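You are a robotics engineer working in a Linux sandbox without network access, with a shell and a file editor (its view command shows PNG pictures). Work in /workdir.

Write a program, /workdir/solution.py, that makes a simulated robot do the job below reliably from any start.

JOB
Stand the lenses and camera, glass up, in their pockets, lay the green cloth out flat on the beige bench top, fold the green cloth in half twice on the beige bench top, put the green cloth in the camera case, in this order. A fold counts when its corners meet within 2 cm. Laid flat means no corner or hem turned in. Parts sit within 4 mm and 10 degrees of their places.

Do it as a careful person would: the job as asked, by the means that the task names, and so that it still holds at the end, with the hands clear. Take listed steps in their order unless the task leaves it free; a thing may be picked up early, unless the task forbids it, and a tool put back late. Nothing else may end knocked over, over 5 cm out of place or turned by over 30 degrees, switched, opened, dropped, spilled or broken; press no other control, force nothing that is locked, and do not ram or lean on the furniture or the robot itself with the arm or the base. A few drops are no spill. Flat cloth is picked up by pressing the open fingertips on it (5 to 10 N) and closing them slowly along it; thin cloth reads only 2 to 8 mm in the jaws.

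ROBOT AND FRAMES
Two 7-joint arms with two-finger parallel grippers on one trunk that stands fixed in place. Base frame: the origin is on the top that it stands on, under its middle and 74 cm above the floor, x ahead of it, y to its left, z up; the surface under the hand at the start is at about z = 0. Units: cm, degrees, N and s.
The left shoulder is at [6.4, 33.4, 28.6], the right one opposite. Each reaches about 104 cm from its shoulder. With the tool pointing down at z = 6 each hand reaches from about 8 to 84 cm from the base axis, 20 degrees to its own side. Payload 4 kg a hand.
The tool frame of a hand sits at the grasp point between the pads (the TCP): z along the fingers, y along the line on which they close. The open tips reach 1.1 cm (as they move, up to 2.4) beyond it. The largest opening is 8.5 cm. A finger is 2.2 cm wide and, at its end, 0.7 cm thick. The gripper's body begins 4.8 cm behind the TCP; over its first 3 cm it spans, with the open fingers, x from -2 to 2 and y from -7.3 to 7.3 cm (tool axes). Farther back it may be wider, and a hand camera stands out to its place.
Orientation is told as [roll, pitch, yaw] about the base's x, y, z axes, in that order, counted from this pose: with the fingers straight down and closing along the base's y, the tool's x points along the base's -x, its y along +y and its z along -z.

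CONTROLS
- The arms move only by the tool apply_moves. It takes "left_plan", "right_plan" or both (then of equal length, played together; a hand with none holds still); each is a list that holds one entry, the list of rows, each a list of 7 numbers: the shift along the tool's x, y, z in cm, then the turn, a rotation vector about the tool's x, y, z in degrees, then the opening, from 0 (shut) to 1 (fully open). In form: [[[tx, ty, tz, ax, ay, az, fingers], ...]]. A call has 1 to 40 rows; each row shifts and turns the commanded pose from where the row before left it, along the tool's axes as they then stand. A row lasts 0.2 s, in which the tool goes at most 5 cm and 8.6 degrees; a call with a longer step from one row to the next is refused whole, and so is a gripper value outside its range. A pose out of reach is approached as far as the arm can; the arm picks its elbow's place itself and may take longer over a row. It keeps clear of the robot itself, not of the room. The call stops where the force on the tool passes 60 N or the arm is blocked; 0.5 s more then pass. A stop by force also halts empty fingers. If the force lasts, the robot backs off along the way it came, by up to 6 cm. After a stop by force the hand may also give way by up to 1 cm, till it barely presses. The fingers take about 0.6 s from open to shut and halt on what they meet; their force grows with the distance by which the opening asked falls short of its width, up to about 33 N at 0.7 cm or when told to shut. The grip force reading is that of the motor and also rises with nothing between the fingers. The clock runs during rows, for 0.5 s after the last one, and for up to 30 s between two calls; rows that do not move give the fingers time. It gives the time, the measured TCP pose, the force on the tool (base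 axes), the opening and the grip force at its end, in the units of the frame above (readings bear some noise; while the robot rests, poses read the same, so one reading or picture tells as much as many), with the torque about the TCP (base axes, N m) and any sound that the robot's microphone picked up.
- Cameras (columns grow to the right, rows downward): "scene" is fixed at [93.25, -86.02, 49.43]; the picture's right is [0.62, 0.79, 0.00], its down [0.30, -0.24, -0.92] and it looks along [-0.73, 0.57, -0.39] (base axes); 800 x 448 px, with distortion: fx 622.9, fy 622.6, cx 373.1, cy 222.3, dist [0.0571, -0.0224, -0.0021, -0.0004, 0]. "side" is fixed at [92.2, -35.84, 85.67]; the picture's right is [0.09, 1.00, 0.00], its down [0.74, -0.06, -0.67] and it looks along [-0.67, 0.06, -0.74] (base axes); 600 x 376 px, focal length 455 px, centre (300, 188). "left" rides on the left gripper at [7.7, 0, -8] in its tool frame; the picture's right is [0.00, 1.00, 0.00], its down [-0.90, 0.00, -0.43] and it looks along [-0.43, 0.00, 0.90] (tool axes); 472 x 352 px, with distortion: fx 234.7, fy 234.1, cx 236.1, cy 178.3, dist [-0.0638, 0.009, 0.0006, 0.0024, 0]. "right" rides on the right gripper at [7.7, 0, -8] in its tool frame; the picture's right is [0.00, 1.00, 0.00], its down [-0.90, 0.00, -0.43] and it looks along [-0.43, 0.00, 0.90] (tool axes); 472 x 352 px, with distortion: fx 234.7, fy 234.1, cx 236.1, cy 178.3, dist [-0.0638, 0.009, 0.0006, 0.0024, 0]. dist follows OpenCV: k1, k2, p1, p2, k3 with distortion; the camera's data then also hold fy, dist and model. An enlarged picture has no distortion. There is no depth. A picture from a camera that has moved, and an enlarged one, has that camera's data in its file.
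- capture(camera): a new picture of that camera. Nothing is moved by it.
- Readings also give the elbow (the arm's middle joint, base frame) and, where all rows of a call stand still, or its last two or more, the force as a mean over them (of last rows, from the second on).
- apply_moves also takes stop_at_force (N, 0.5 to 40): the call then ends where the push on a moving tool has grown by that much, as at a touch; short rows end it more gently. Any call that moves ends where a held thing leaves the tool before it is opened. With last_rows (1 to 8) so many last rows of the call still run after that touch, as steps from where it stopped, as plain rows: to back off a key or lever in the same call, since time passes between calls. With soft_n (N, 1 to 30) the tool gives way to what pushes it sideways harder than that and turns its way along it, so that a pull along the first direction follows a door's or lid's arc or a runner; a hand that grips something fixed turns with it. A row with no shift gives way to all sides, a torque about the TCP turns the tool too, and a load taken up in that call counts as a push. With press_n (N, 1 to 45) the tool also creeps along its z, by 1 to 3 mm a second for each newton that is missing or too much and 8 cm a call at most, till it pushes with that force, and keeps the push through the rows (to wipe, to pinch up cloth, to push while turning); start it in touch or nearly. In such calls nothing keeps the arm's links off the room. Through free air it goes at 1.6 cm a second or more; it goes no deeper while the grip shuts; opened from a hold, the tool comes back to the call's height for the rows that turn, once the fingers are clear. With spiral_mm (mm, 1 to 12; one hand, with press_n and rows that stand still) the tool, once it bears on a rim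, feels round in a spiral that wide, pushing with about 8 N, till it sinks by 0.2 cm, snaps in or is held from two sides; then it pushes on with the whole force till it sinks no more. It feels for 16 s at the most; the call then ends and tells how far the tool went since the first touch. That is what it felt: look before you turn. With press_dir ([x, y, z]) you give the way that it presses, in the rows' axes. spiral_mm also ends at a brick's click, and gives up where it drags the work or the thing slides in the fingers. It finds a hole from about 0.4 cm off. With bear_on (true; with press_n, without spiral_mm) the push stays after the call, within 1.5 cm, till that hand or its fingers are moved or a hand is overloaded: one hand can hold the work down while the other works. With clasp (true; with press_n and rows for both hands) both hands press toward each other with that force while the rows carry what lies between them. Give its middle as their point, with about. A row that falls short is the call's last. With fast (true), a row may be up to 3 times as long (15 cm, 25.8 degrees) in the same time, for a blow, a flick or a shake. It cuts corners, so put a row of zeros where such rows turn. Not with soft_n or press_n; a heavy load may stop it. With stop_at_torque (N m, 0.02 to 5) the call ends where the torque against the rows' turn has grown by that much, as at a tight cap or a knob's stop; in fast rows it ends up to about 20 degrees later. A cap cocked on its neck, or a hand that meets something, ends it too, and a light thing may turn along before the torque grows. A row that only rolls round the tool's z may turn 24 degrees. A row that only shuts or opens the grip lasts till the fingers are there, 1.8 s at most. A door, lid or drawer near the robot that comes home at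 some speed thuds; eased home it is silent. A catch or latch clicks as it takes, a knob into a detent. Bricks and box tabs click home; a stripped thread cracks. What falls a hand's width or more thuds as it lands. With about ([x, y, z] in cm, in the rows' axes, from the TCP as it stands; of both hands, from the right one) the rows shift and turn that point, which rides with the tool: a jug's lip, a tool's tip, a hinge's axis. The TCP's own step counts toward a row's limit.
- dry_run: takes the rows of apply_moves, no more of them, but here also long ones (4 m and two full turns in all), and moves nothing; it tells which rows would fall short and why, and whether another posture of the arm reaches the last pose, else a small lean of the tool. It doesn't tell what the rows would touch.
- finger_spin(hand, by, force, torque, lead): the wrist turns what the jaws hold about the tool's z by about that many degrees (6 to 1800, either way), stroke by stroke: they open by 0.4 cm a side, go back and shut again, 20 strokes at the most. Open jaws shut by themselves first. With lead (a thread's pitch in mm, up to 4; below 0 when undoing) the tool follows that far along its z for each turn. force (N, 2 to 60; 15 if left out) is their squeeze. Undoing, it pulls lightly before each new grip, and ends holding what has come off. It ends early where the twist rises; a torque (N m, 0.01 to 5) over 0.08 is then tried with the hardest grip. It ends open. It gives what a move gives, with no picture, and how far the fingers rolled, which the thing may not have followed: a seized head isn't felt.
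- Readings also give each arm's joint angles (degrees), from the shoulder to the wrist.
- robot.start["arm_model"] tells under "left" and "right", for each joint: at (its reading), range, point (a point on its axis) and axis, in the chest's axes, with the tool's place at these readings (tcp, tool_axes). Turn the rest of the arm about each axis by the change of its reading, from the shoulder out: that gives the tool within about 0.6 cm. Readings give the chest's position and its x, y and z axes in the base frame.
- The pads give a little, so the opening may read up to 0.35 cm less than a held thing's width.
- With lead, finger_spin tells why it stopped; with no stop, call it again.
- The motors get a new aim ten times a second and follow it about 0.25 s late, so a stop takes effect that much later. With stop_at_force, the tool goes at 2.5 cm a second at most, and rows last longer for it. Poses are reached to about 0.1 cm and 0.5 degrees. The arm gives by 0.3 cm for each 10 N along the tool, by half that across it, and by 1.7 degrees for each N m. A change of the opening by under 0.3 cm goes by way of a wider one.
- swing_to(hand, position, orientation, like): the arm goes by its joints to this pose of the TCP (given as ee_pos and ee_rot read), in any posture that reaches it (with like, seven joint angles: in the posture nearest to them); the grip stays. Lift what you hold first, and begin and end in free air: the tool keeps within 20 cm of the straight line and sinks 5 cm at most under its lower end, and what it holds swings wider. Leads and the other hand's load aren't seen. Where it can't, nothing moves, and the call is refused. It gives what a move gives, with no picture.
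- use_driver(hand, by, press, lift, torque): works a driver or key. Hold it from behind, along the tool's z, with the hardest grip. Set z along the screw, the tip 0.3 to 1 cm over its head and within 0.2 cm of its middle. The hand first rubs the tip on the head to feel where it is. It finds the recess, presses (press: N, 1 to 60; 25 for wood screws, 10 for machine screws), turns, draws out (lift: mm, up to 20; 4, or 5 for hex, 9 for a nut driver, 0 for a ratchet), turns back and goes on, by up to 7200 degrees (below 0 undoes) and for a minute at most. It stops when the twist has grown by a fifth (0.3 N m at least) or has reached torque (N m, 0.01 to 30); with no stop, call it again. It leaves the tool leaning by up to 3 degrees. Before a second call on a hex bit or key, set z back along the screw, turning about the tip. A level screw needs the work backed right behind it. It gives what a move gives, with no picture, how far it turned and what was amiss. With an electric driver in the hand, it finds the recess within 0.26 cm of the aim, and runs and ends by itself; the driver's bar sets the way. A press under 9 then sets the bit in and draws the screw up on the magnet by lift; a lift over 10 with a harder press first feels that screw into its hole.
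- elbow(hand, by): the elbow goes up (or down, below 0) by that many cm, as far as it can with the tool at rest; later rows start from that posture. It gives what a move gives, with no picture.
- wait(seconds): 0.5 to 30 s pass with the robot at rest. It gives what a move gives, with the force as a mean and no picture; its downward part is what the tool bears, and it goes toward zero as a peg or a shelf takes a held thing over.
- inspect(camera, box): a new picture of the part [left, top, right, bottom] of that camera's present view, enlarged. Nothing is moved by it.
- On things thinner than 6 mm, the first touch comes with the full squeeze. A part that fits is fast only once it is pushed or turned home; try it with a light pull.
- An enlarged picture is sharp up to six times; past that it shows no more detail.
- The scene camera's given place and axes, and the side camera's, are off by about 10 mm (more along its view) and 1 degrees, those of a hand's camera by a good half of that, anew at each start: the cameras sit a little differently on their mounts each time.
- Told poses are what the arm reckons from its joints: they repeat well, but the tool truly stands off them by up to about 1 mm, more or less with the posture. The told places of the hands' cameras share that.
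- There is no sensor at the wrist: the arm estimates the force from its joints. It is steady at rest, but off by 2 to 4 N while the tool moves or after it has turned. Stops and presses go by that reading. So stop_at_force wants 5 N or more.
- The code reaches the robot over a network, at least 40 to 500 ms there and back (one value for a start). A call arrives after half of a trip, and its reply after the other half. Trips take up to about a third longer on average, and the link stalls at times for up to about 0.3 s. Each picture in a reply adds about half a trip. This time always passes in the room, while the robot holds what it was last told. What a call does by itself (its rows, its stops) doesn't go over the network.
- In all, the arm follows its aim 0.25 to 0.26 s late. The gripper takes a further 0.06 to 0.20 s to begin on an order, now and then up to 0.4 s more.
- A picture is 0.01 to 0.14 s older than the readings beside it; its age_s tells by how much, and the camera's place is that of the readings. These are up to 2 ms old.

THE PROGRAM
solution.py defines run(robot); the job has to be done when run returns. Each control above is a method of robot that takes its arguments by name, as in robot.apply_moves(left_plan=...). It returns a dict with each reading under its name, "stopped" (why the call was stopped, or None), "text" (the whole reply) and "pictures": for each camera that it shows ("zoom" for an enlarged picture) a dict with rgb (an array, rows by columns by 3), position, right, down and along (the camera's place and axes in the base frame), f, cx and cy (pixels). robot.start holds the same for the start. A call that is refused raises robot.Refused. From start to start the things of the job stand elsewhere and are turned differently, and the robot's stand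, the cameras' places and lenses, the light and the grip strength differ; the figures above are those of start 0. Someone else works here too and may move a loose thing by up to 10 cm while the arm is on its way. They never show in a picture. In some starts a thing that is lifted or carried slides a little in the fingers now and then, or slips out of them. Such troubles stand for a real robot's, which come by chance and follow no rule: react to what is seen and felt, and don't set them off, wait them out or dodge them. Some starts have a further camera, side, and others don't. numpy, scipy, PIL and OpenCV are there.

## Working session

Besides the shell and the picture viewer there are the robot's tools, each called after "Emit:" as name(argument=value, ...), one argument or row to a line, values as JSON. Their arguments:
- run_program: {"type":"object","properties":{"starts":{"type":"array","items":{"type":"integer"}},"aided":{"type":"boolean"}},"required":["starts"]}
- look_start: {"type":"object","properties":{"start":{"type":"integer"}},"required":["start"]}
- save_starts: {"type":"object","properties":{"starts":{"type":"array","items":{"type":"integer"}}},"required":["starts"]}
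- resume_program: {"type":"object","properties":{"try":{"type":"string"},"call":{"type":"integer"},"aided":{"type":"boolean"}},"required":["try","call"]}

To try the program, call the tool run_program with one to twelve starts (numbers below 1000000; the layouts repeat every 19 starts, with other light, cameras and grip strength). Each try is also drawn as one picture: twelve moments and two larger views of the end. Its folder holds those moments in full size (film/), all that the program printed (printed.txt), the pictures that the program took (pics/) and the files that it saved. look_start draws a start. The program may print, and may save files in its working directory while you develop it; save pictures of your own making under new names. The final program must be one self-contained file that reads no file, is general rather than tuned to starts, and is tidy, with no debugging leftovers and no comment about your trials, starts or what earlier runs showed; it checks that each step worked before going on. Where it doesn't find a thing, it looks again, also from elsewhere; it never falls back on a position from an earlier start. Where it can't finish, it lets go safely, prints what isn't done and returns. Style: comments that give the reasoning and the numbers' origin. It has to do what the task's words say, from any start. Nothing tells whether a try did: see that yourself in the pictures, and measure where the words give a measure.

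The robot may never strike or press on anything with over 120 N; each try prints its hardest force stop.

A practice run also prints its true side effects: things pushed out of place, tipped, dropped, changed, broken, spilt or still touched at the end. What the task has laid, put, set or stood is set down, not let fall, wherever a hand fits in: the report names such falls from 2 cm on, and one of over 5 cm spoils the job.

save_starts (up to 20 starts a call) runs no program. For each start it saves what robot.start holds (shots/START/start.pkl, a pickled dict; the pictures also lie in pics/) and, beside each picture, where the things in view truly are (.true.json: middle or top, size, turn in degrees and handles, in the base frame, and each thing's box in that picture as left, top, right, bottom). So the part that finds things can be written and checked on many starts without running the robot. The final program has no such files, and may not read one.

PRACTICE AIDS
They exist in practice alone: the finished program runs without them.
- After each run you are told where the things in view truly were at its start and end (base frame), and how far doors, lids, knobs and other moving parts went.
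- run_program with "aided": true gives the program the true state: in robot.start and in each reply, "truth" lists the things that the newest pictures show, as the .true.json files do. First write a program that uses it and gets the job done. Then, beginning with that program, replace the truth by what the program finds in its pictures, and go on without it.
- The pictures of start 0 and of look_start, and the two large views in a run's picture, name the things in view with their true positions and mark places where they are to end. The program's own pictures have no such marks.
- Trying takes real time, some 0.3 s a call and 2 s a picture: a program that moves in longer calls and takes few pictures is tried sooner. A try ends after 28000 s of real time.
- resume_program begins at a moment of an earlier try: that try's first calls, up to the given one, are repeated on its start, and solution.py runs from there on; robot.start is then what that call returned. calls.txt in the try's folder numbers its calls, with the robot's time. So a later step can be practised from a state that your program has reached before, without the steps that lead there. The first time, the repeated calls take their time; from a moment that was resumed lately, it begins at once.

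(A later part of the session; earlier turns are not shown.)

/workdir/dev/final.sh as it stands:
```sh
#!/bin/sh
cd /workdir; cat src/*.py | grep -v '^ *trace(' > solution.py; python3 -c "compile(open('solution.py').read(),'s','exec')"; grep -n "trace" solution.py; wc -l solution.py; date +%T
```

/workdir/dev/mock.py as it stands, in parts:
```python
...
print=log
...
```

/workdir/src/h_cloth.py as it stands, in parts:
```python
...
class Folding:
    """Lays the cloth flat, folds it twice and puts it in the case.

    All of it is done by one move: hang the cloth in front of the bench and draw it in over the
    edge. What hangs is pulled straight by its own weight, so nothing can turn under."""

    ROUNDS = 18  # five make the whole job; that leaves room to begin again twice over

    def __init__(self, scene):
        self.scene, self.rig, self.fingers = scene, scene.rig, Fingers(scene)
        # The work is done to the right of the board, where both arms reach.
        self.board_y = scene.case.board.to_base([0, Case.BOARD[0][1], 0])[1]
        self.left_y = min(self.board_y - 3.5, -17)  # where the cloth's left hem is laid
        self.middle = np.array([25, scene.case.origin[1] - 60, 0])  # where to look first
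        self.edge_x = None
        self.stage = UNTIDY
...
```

View /workdir/dev/m.png

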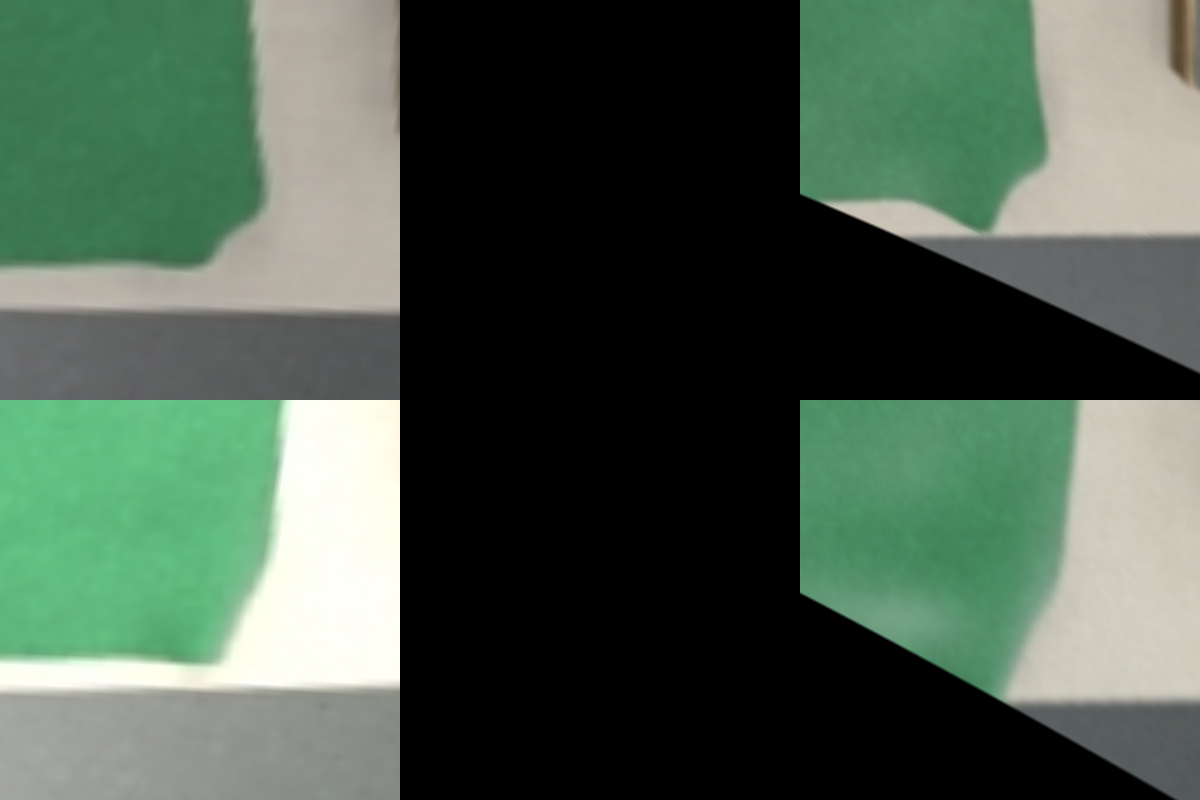

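View /workdir/dev/m215.png

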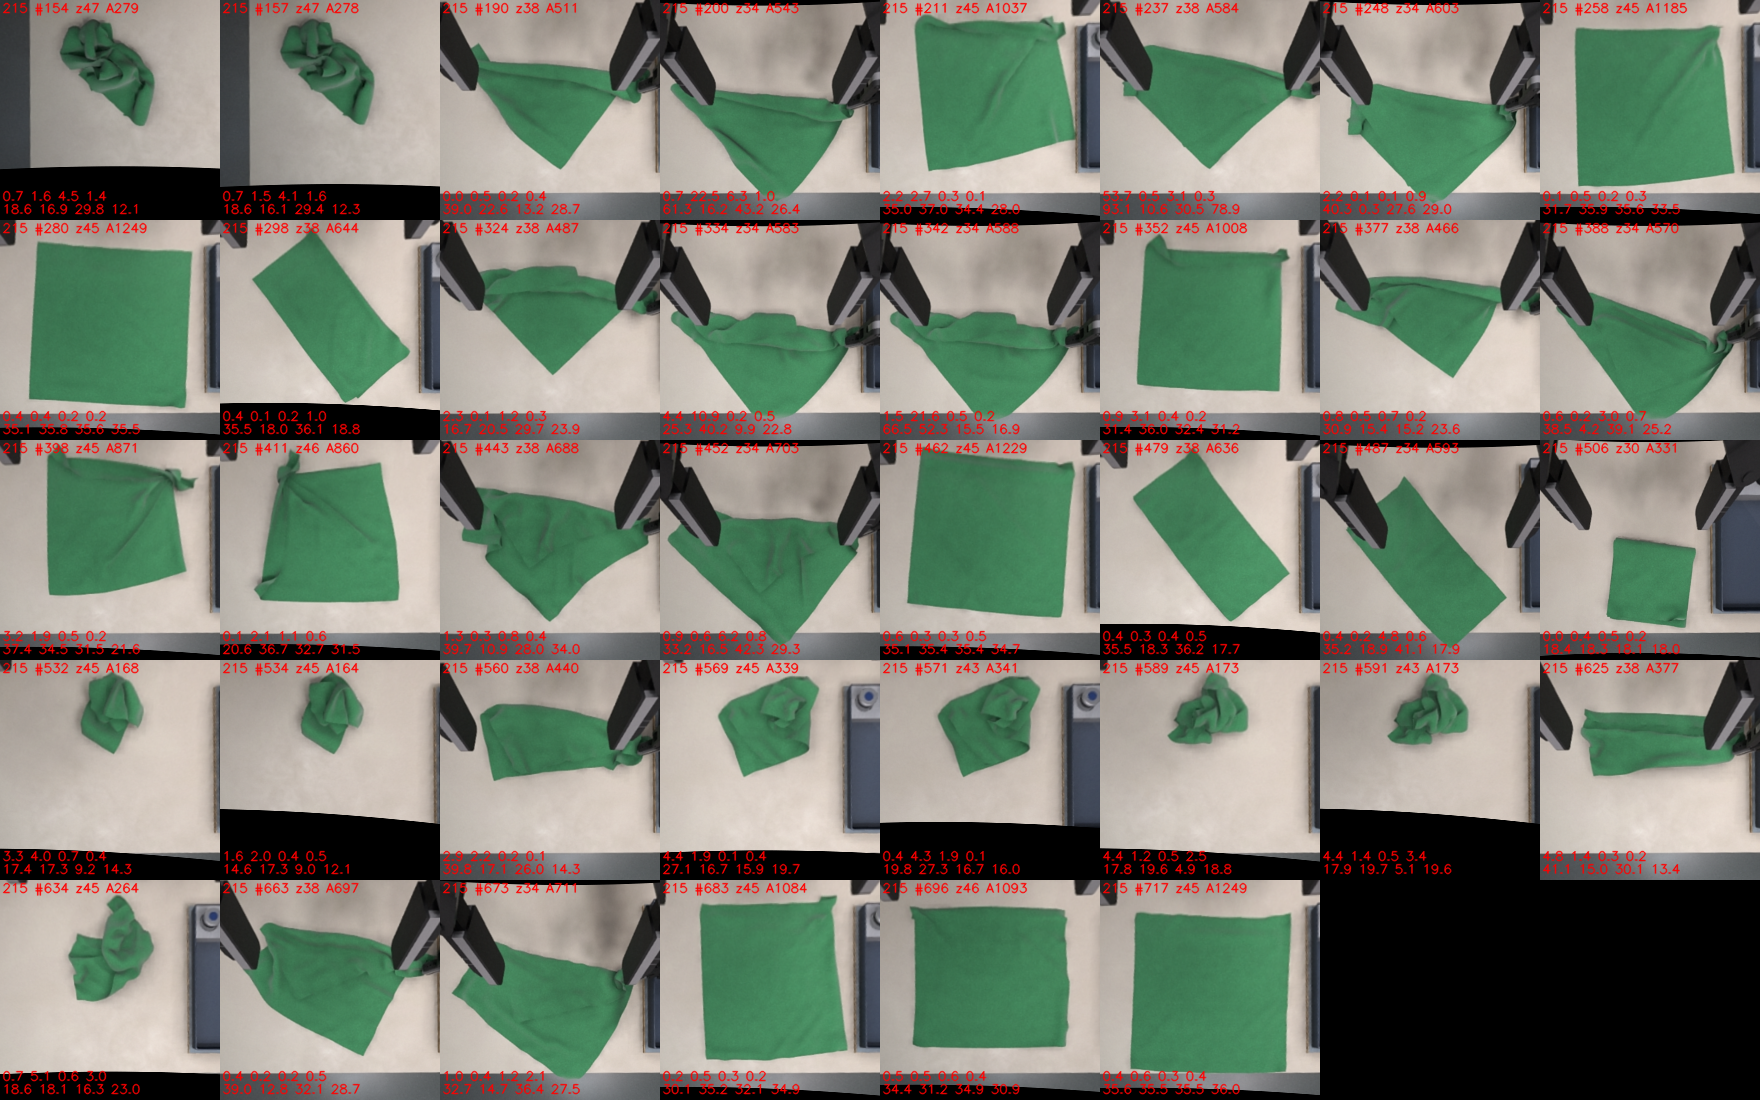

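View /workdir/dev/m028.png

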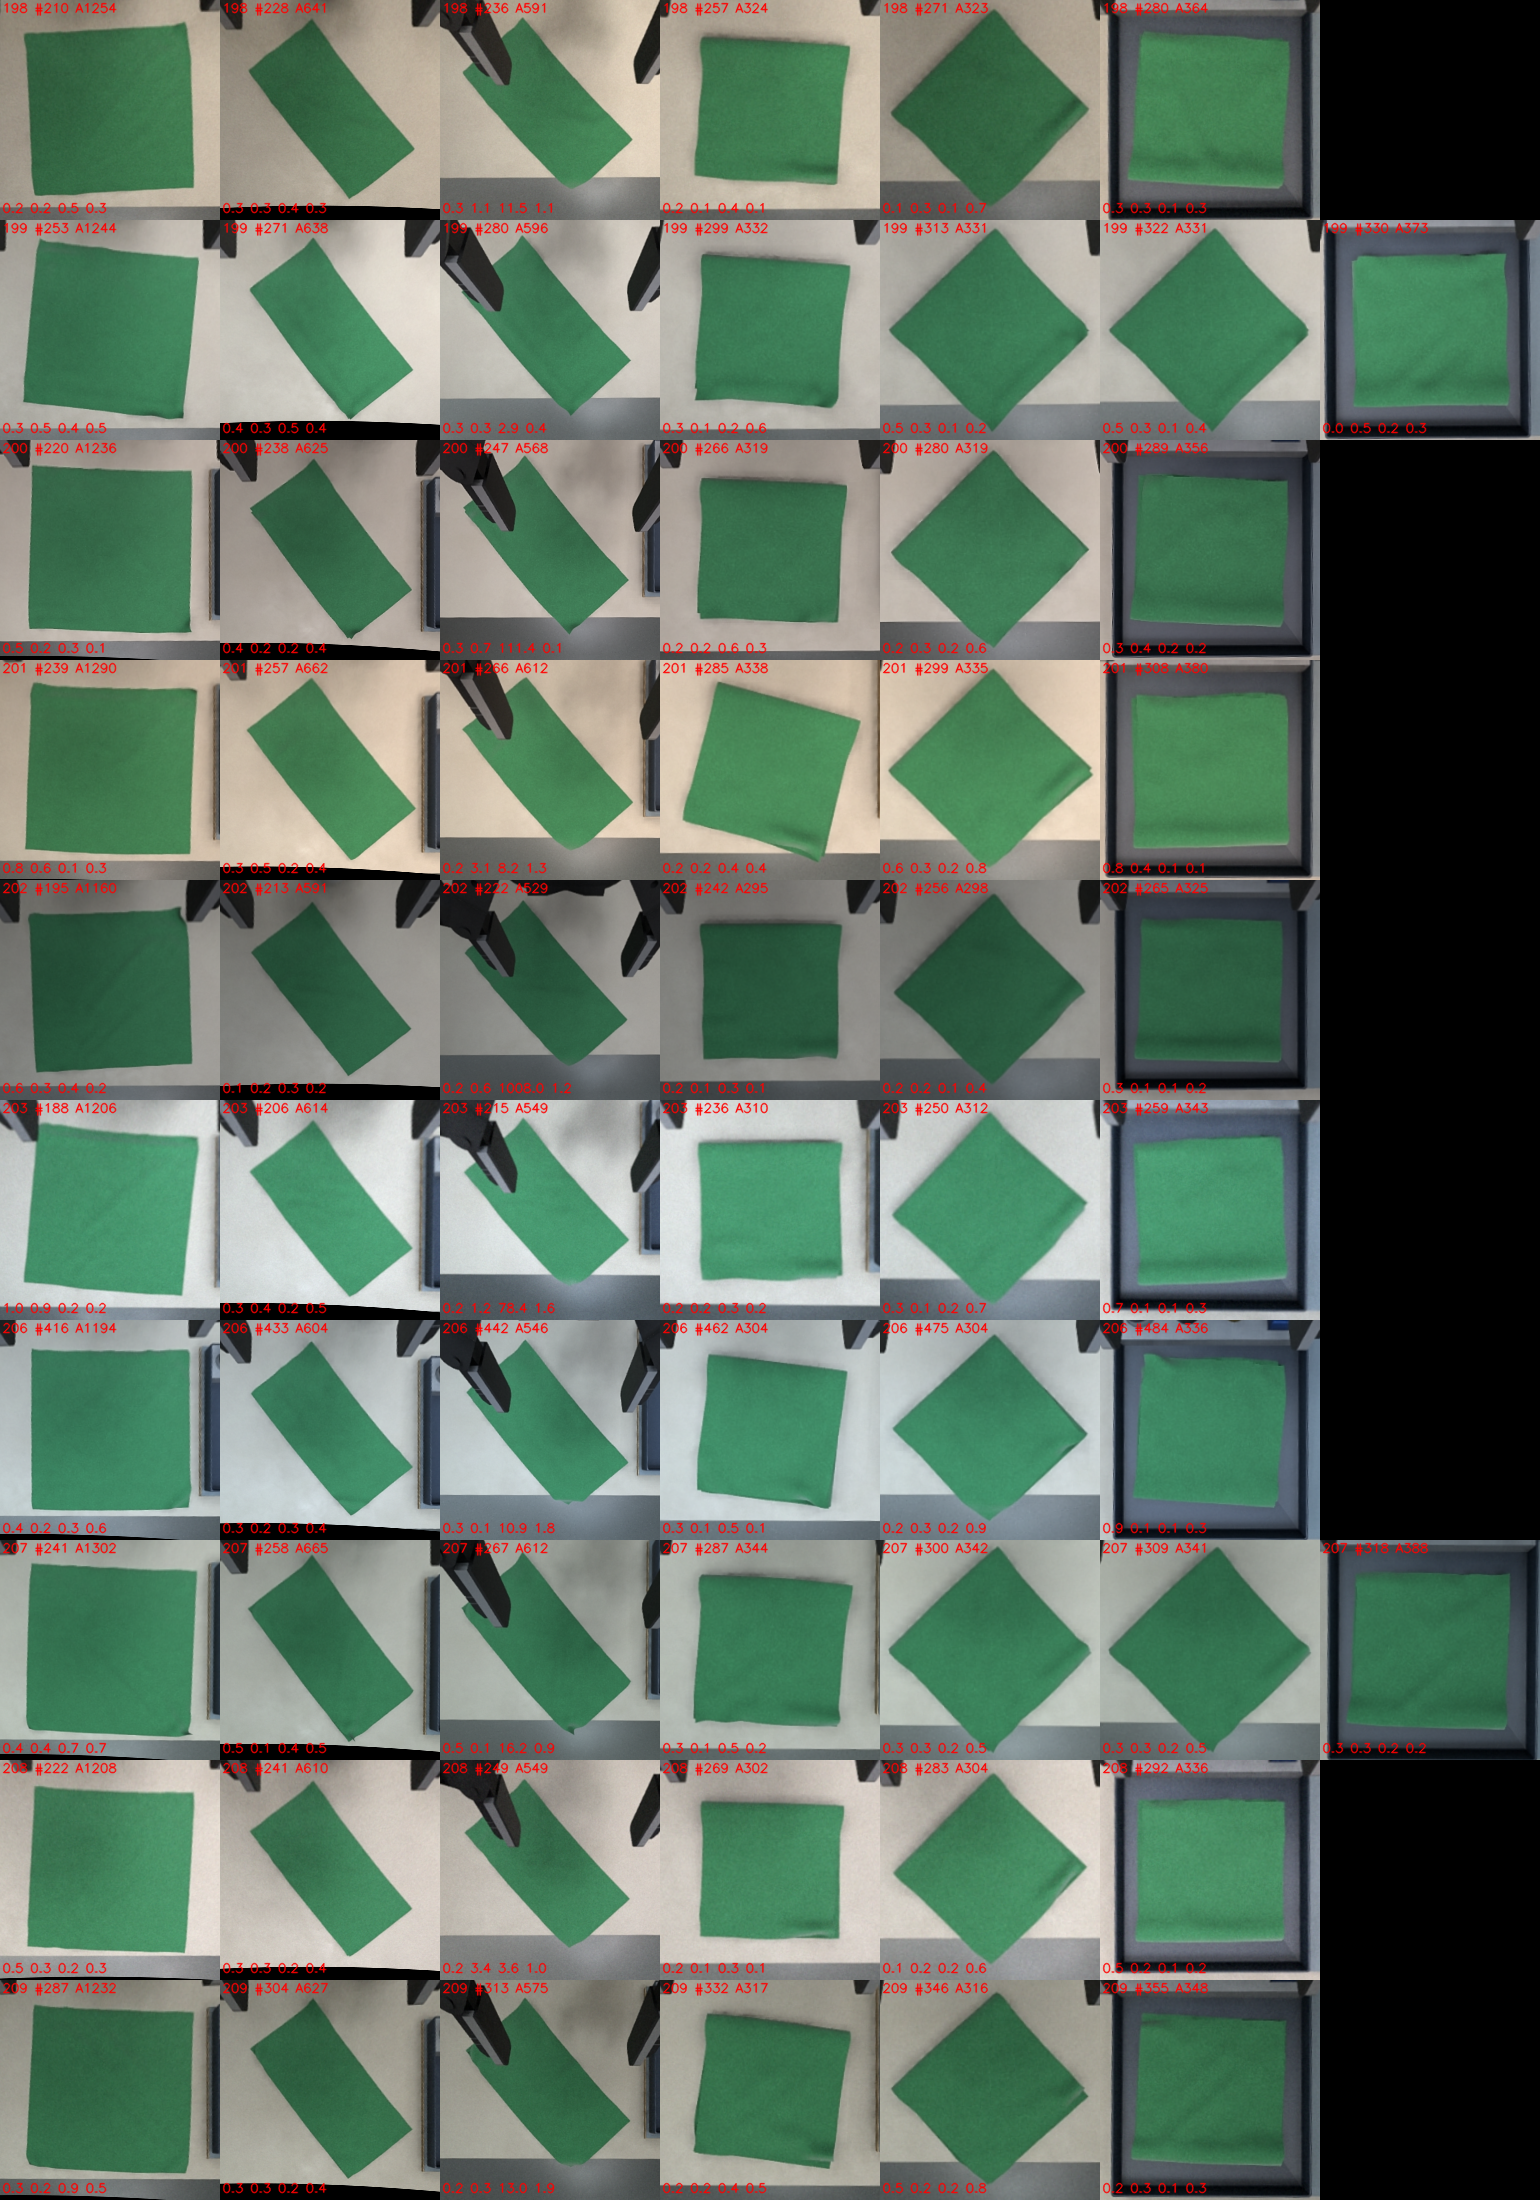

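```bash
cd /workdir/dev; python3 - <<'E'
p='/workdir/src/h_cloth.py'; s=open(p).read()
a="    ROUNDS = 18  # five make the whole job; that leaves room to begin again twice over\n"
assert s.count(a)==1
open(p,'w').write(s.replace(a,"    ROUNDS = 32  # five or six make the whole job; that leaves room to begin again several times\n"))
E
./b.sh 19 >/dev/null 2>&1; timeout 200 ./mk.sh "-9 2" "21 8" 2>&1 | tail -8; ./final.sh; diff final_029.py ../solution.py; cd ..; python3 -c "
import solution; print(solution.run, solution.Folding.ROUNDS)"; grep -n "trace(\|open(\|truth\|pickle\|imwrite" solution.py; grep -n "^import\|^from" solution.py
```

```text
top 9.0
SURVEY quarter -> 3
The cloth is folded twice.
CLAMP [ 57.5  -33.85   0.  ]
  ! 107 ['f', 'pack', 'rel', 'release'] {'right': ((1.03), ([31., 29., 11.]), ([ 75.,  68.,   0.,  29.,  15.,  90., -31.]))} gap 4.1 room 1.2 
  ! 109 ['see', 'look_at', 'travel', 'glide'] {'right': ((1.03), ([32., 28., 13.]), ([ 74.,  61.,   0.,  41.,  16.,  83., -41.]))} gap 4.1 room 6.5 
SURVEY pack -> 0

2191 solution.py
23:12:20
1760c1760
<     ROUNDS = 18  # five make the whole job; that leaves room to begin again twice over
---
>     ROUNDS = 32  # five or six make the whole job; that leaves room to begin again several times
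<function run at 0x7f1cd70077e0> 32
1786:                elif self.hem_lies_open(outline, [FAR_LEFT, FAR_RIGHT]) and tries < 5:
1788:                elif self.hem_lies_open(outline, [NEAR_RIGHT, FAR_RIGHT]) and tries < 4:
1859:    def hem_lies_open(self, outline, ends):
9:import collections
10:import contextlib
11:import functools
12:import itertools
14:import cv2
15:import numpy as np
16:from scipy import ndimage
17:from scipy.spatial.transform import Rotation
```

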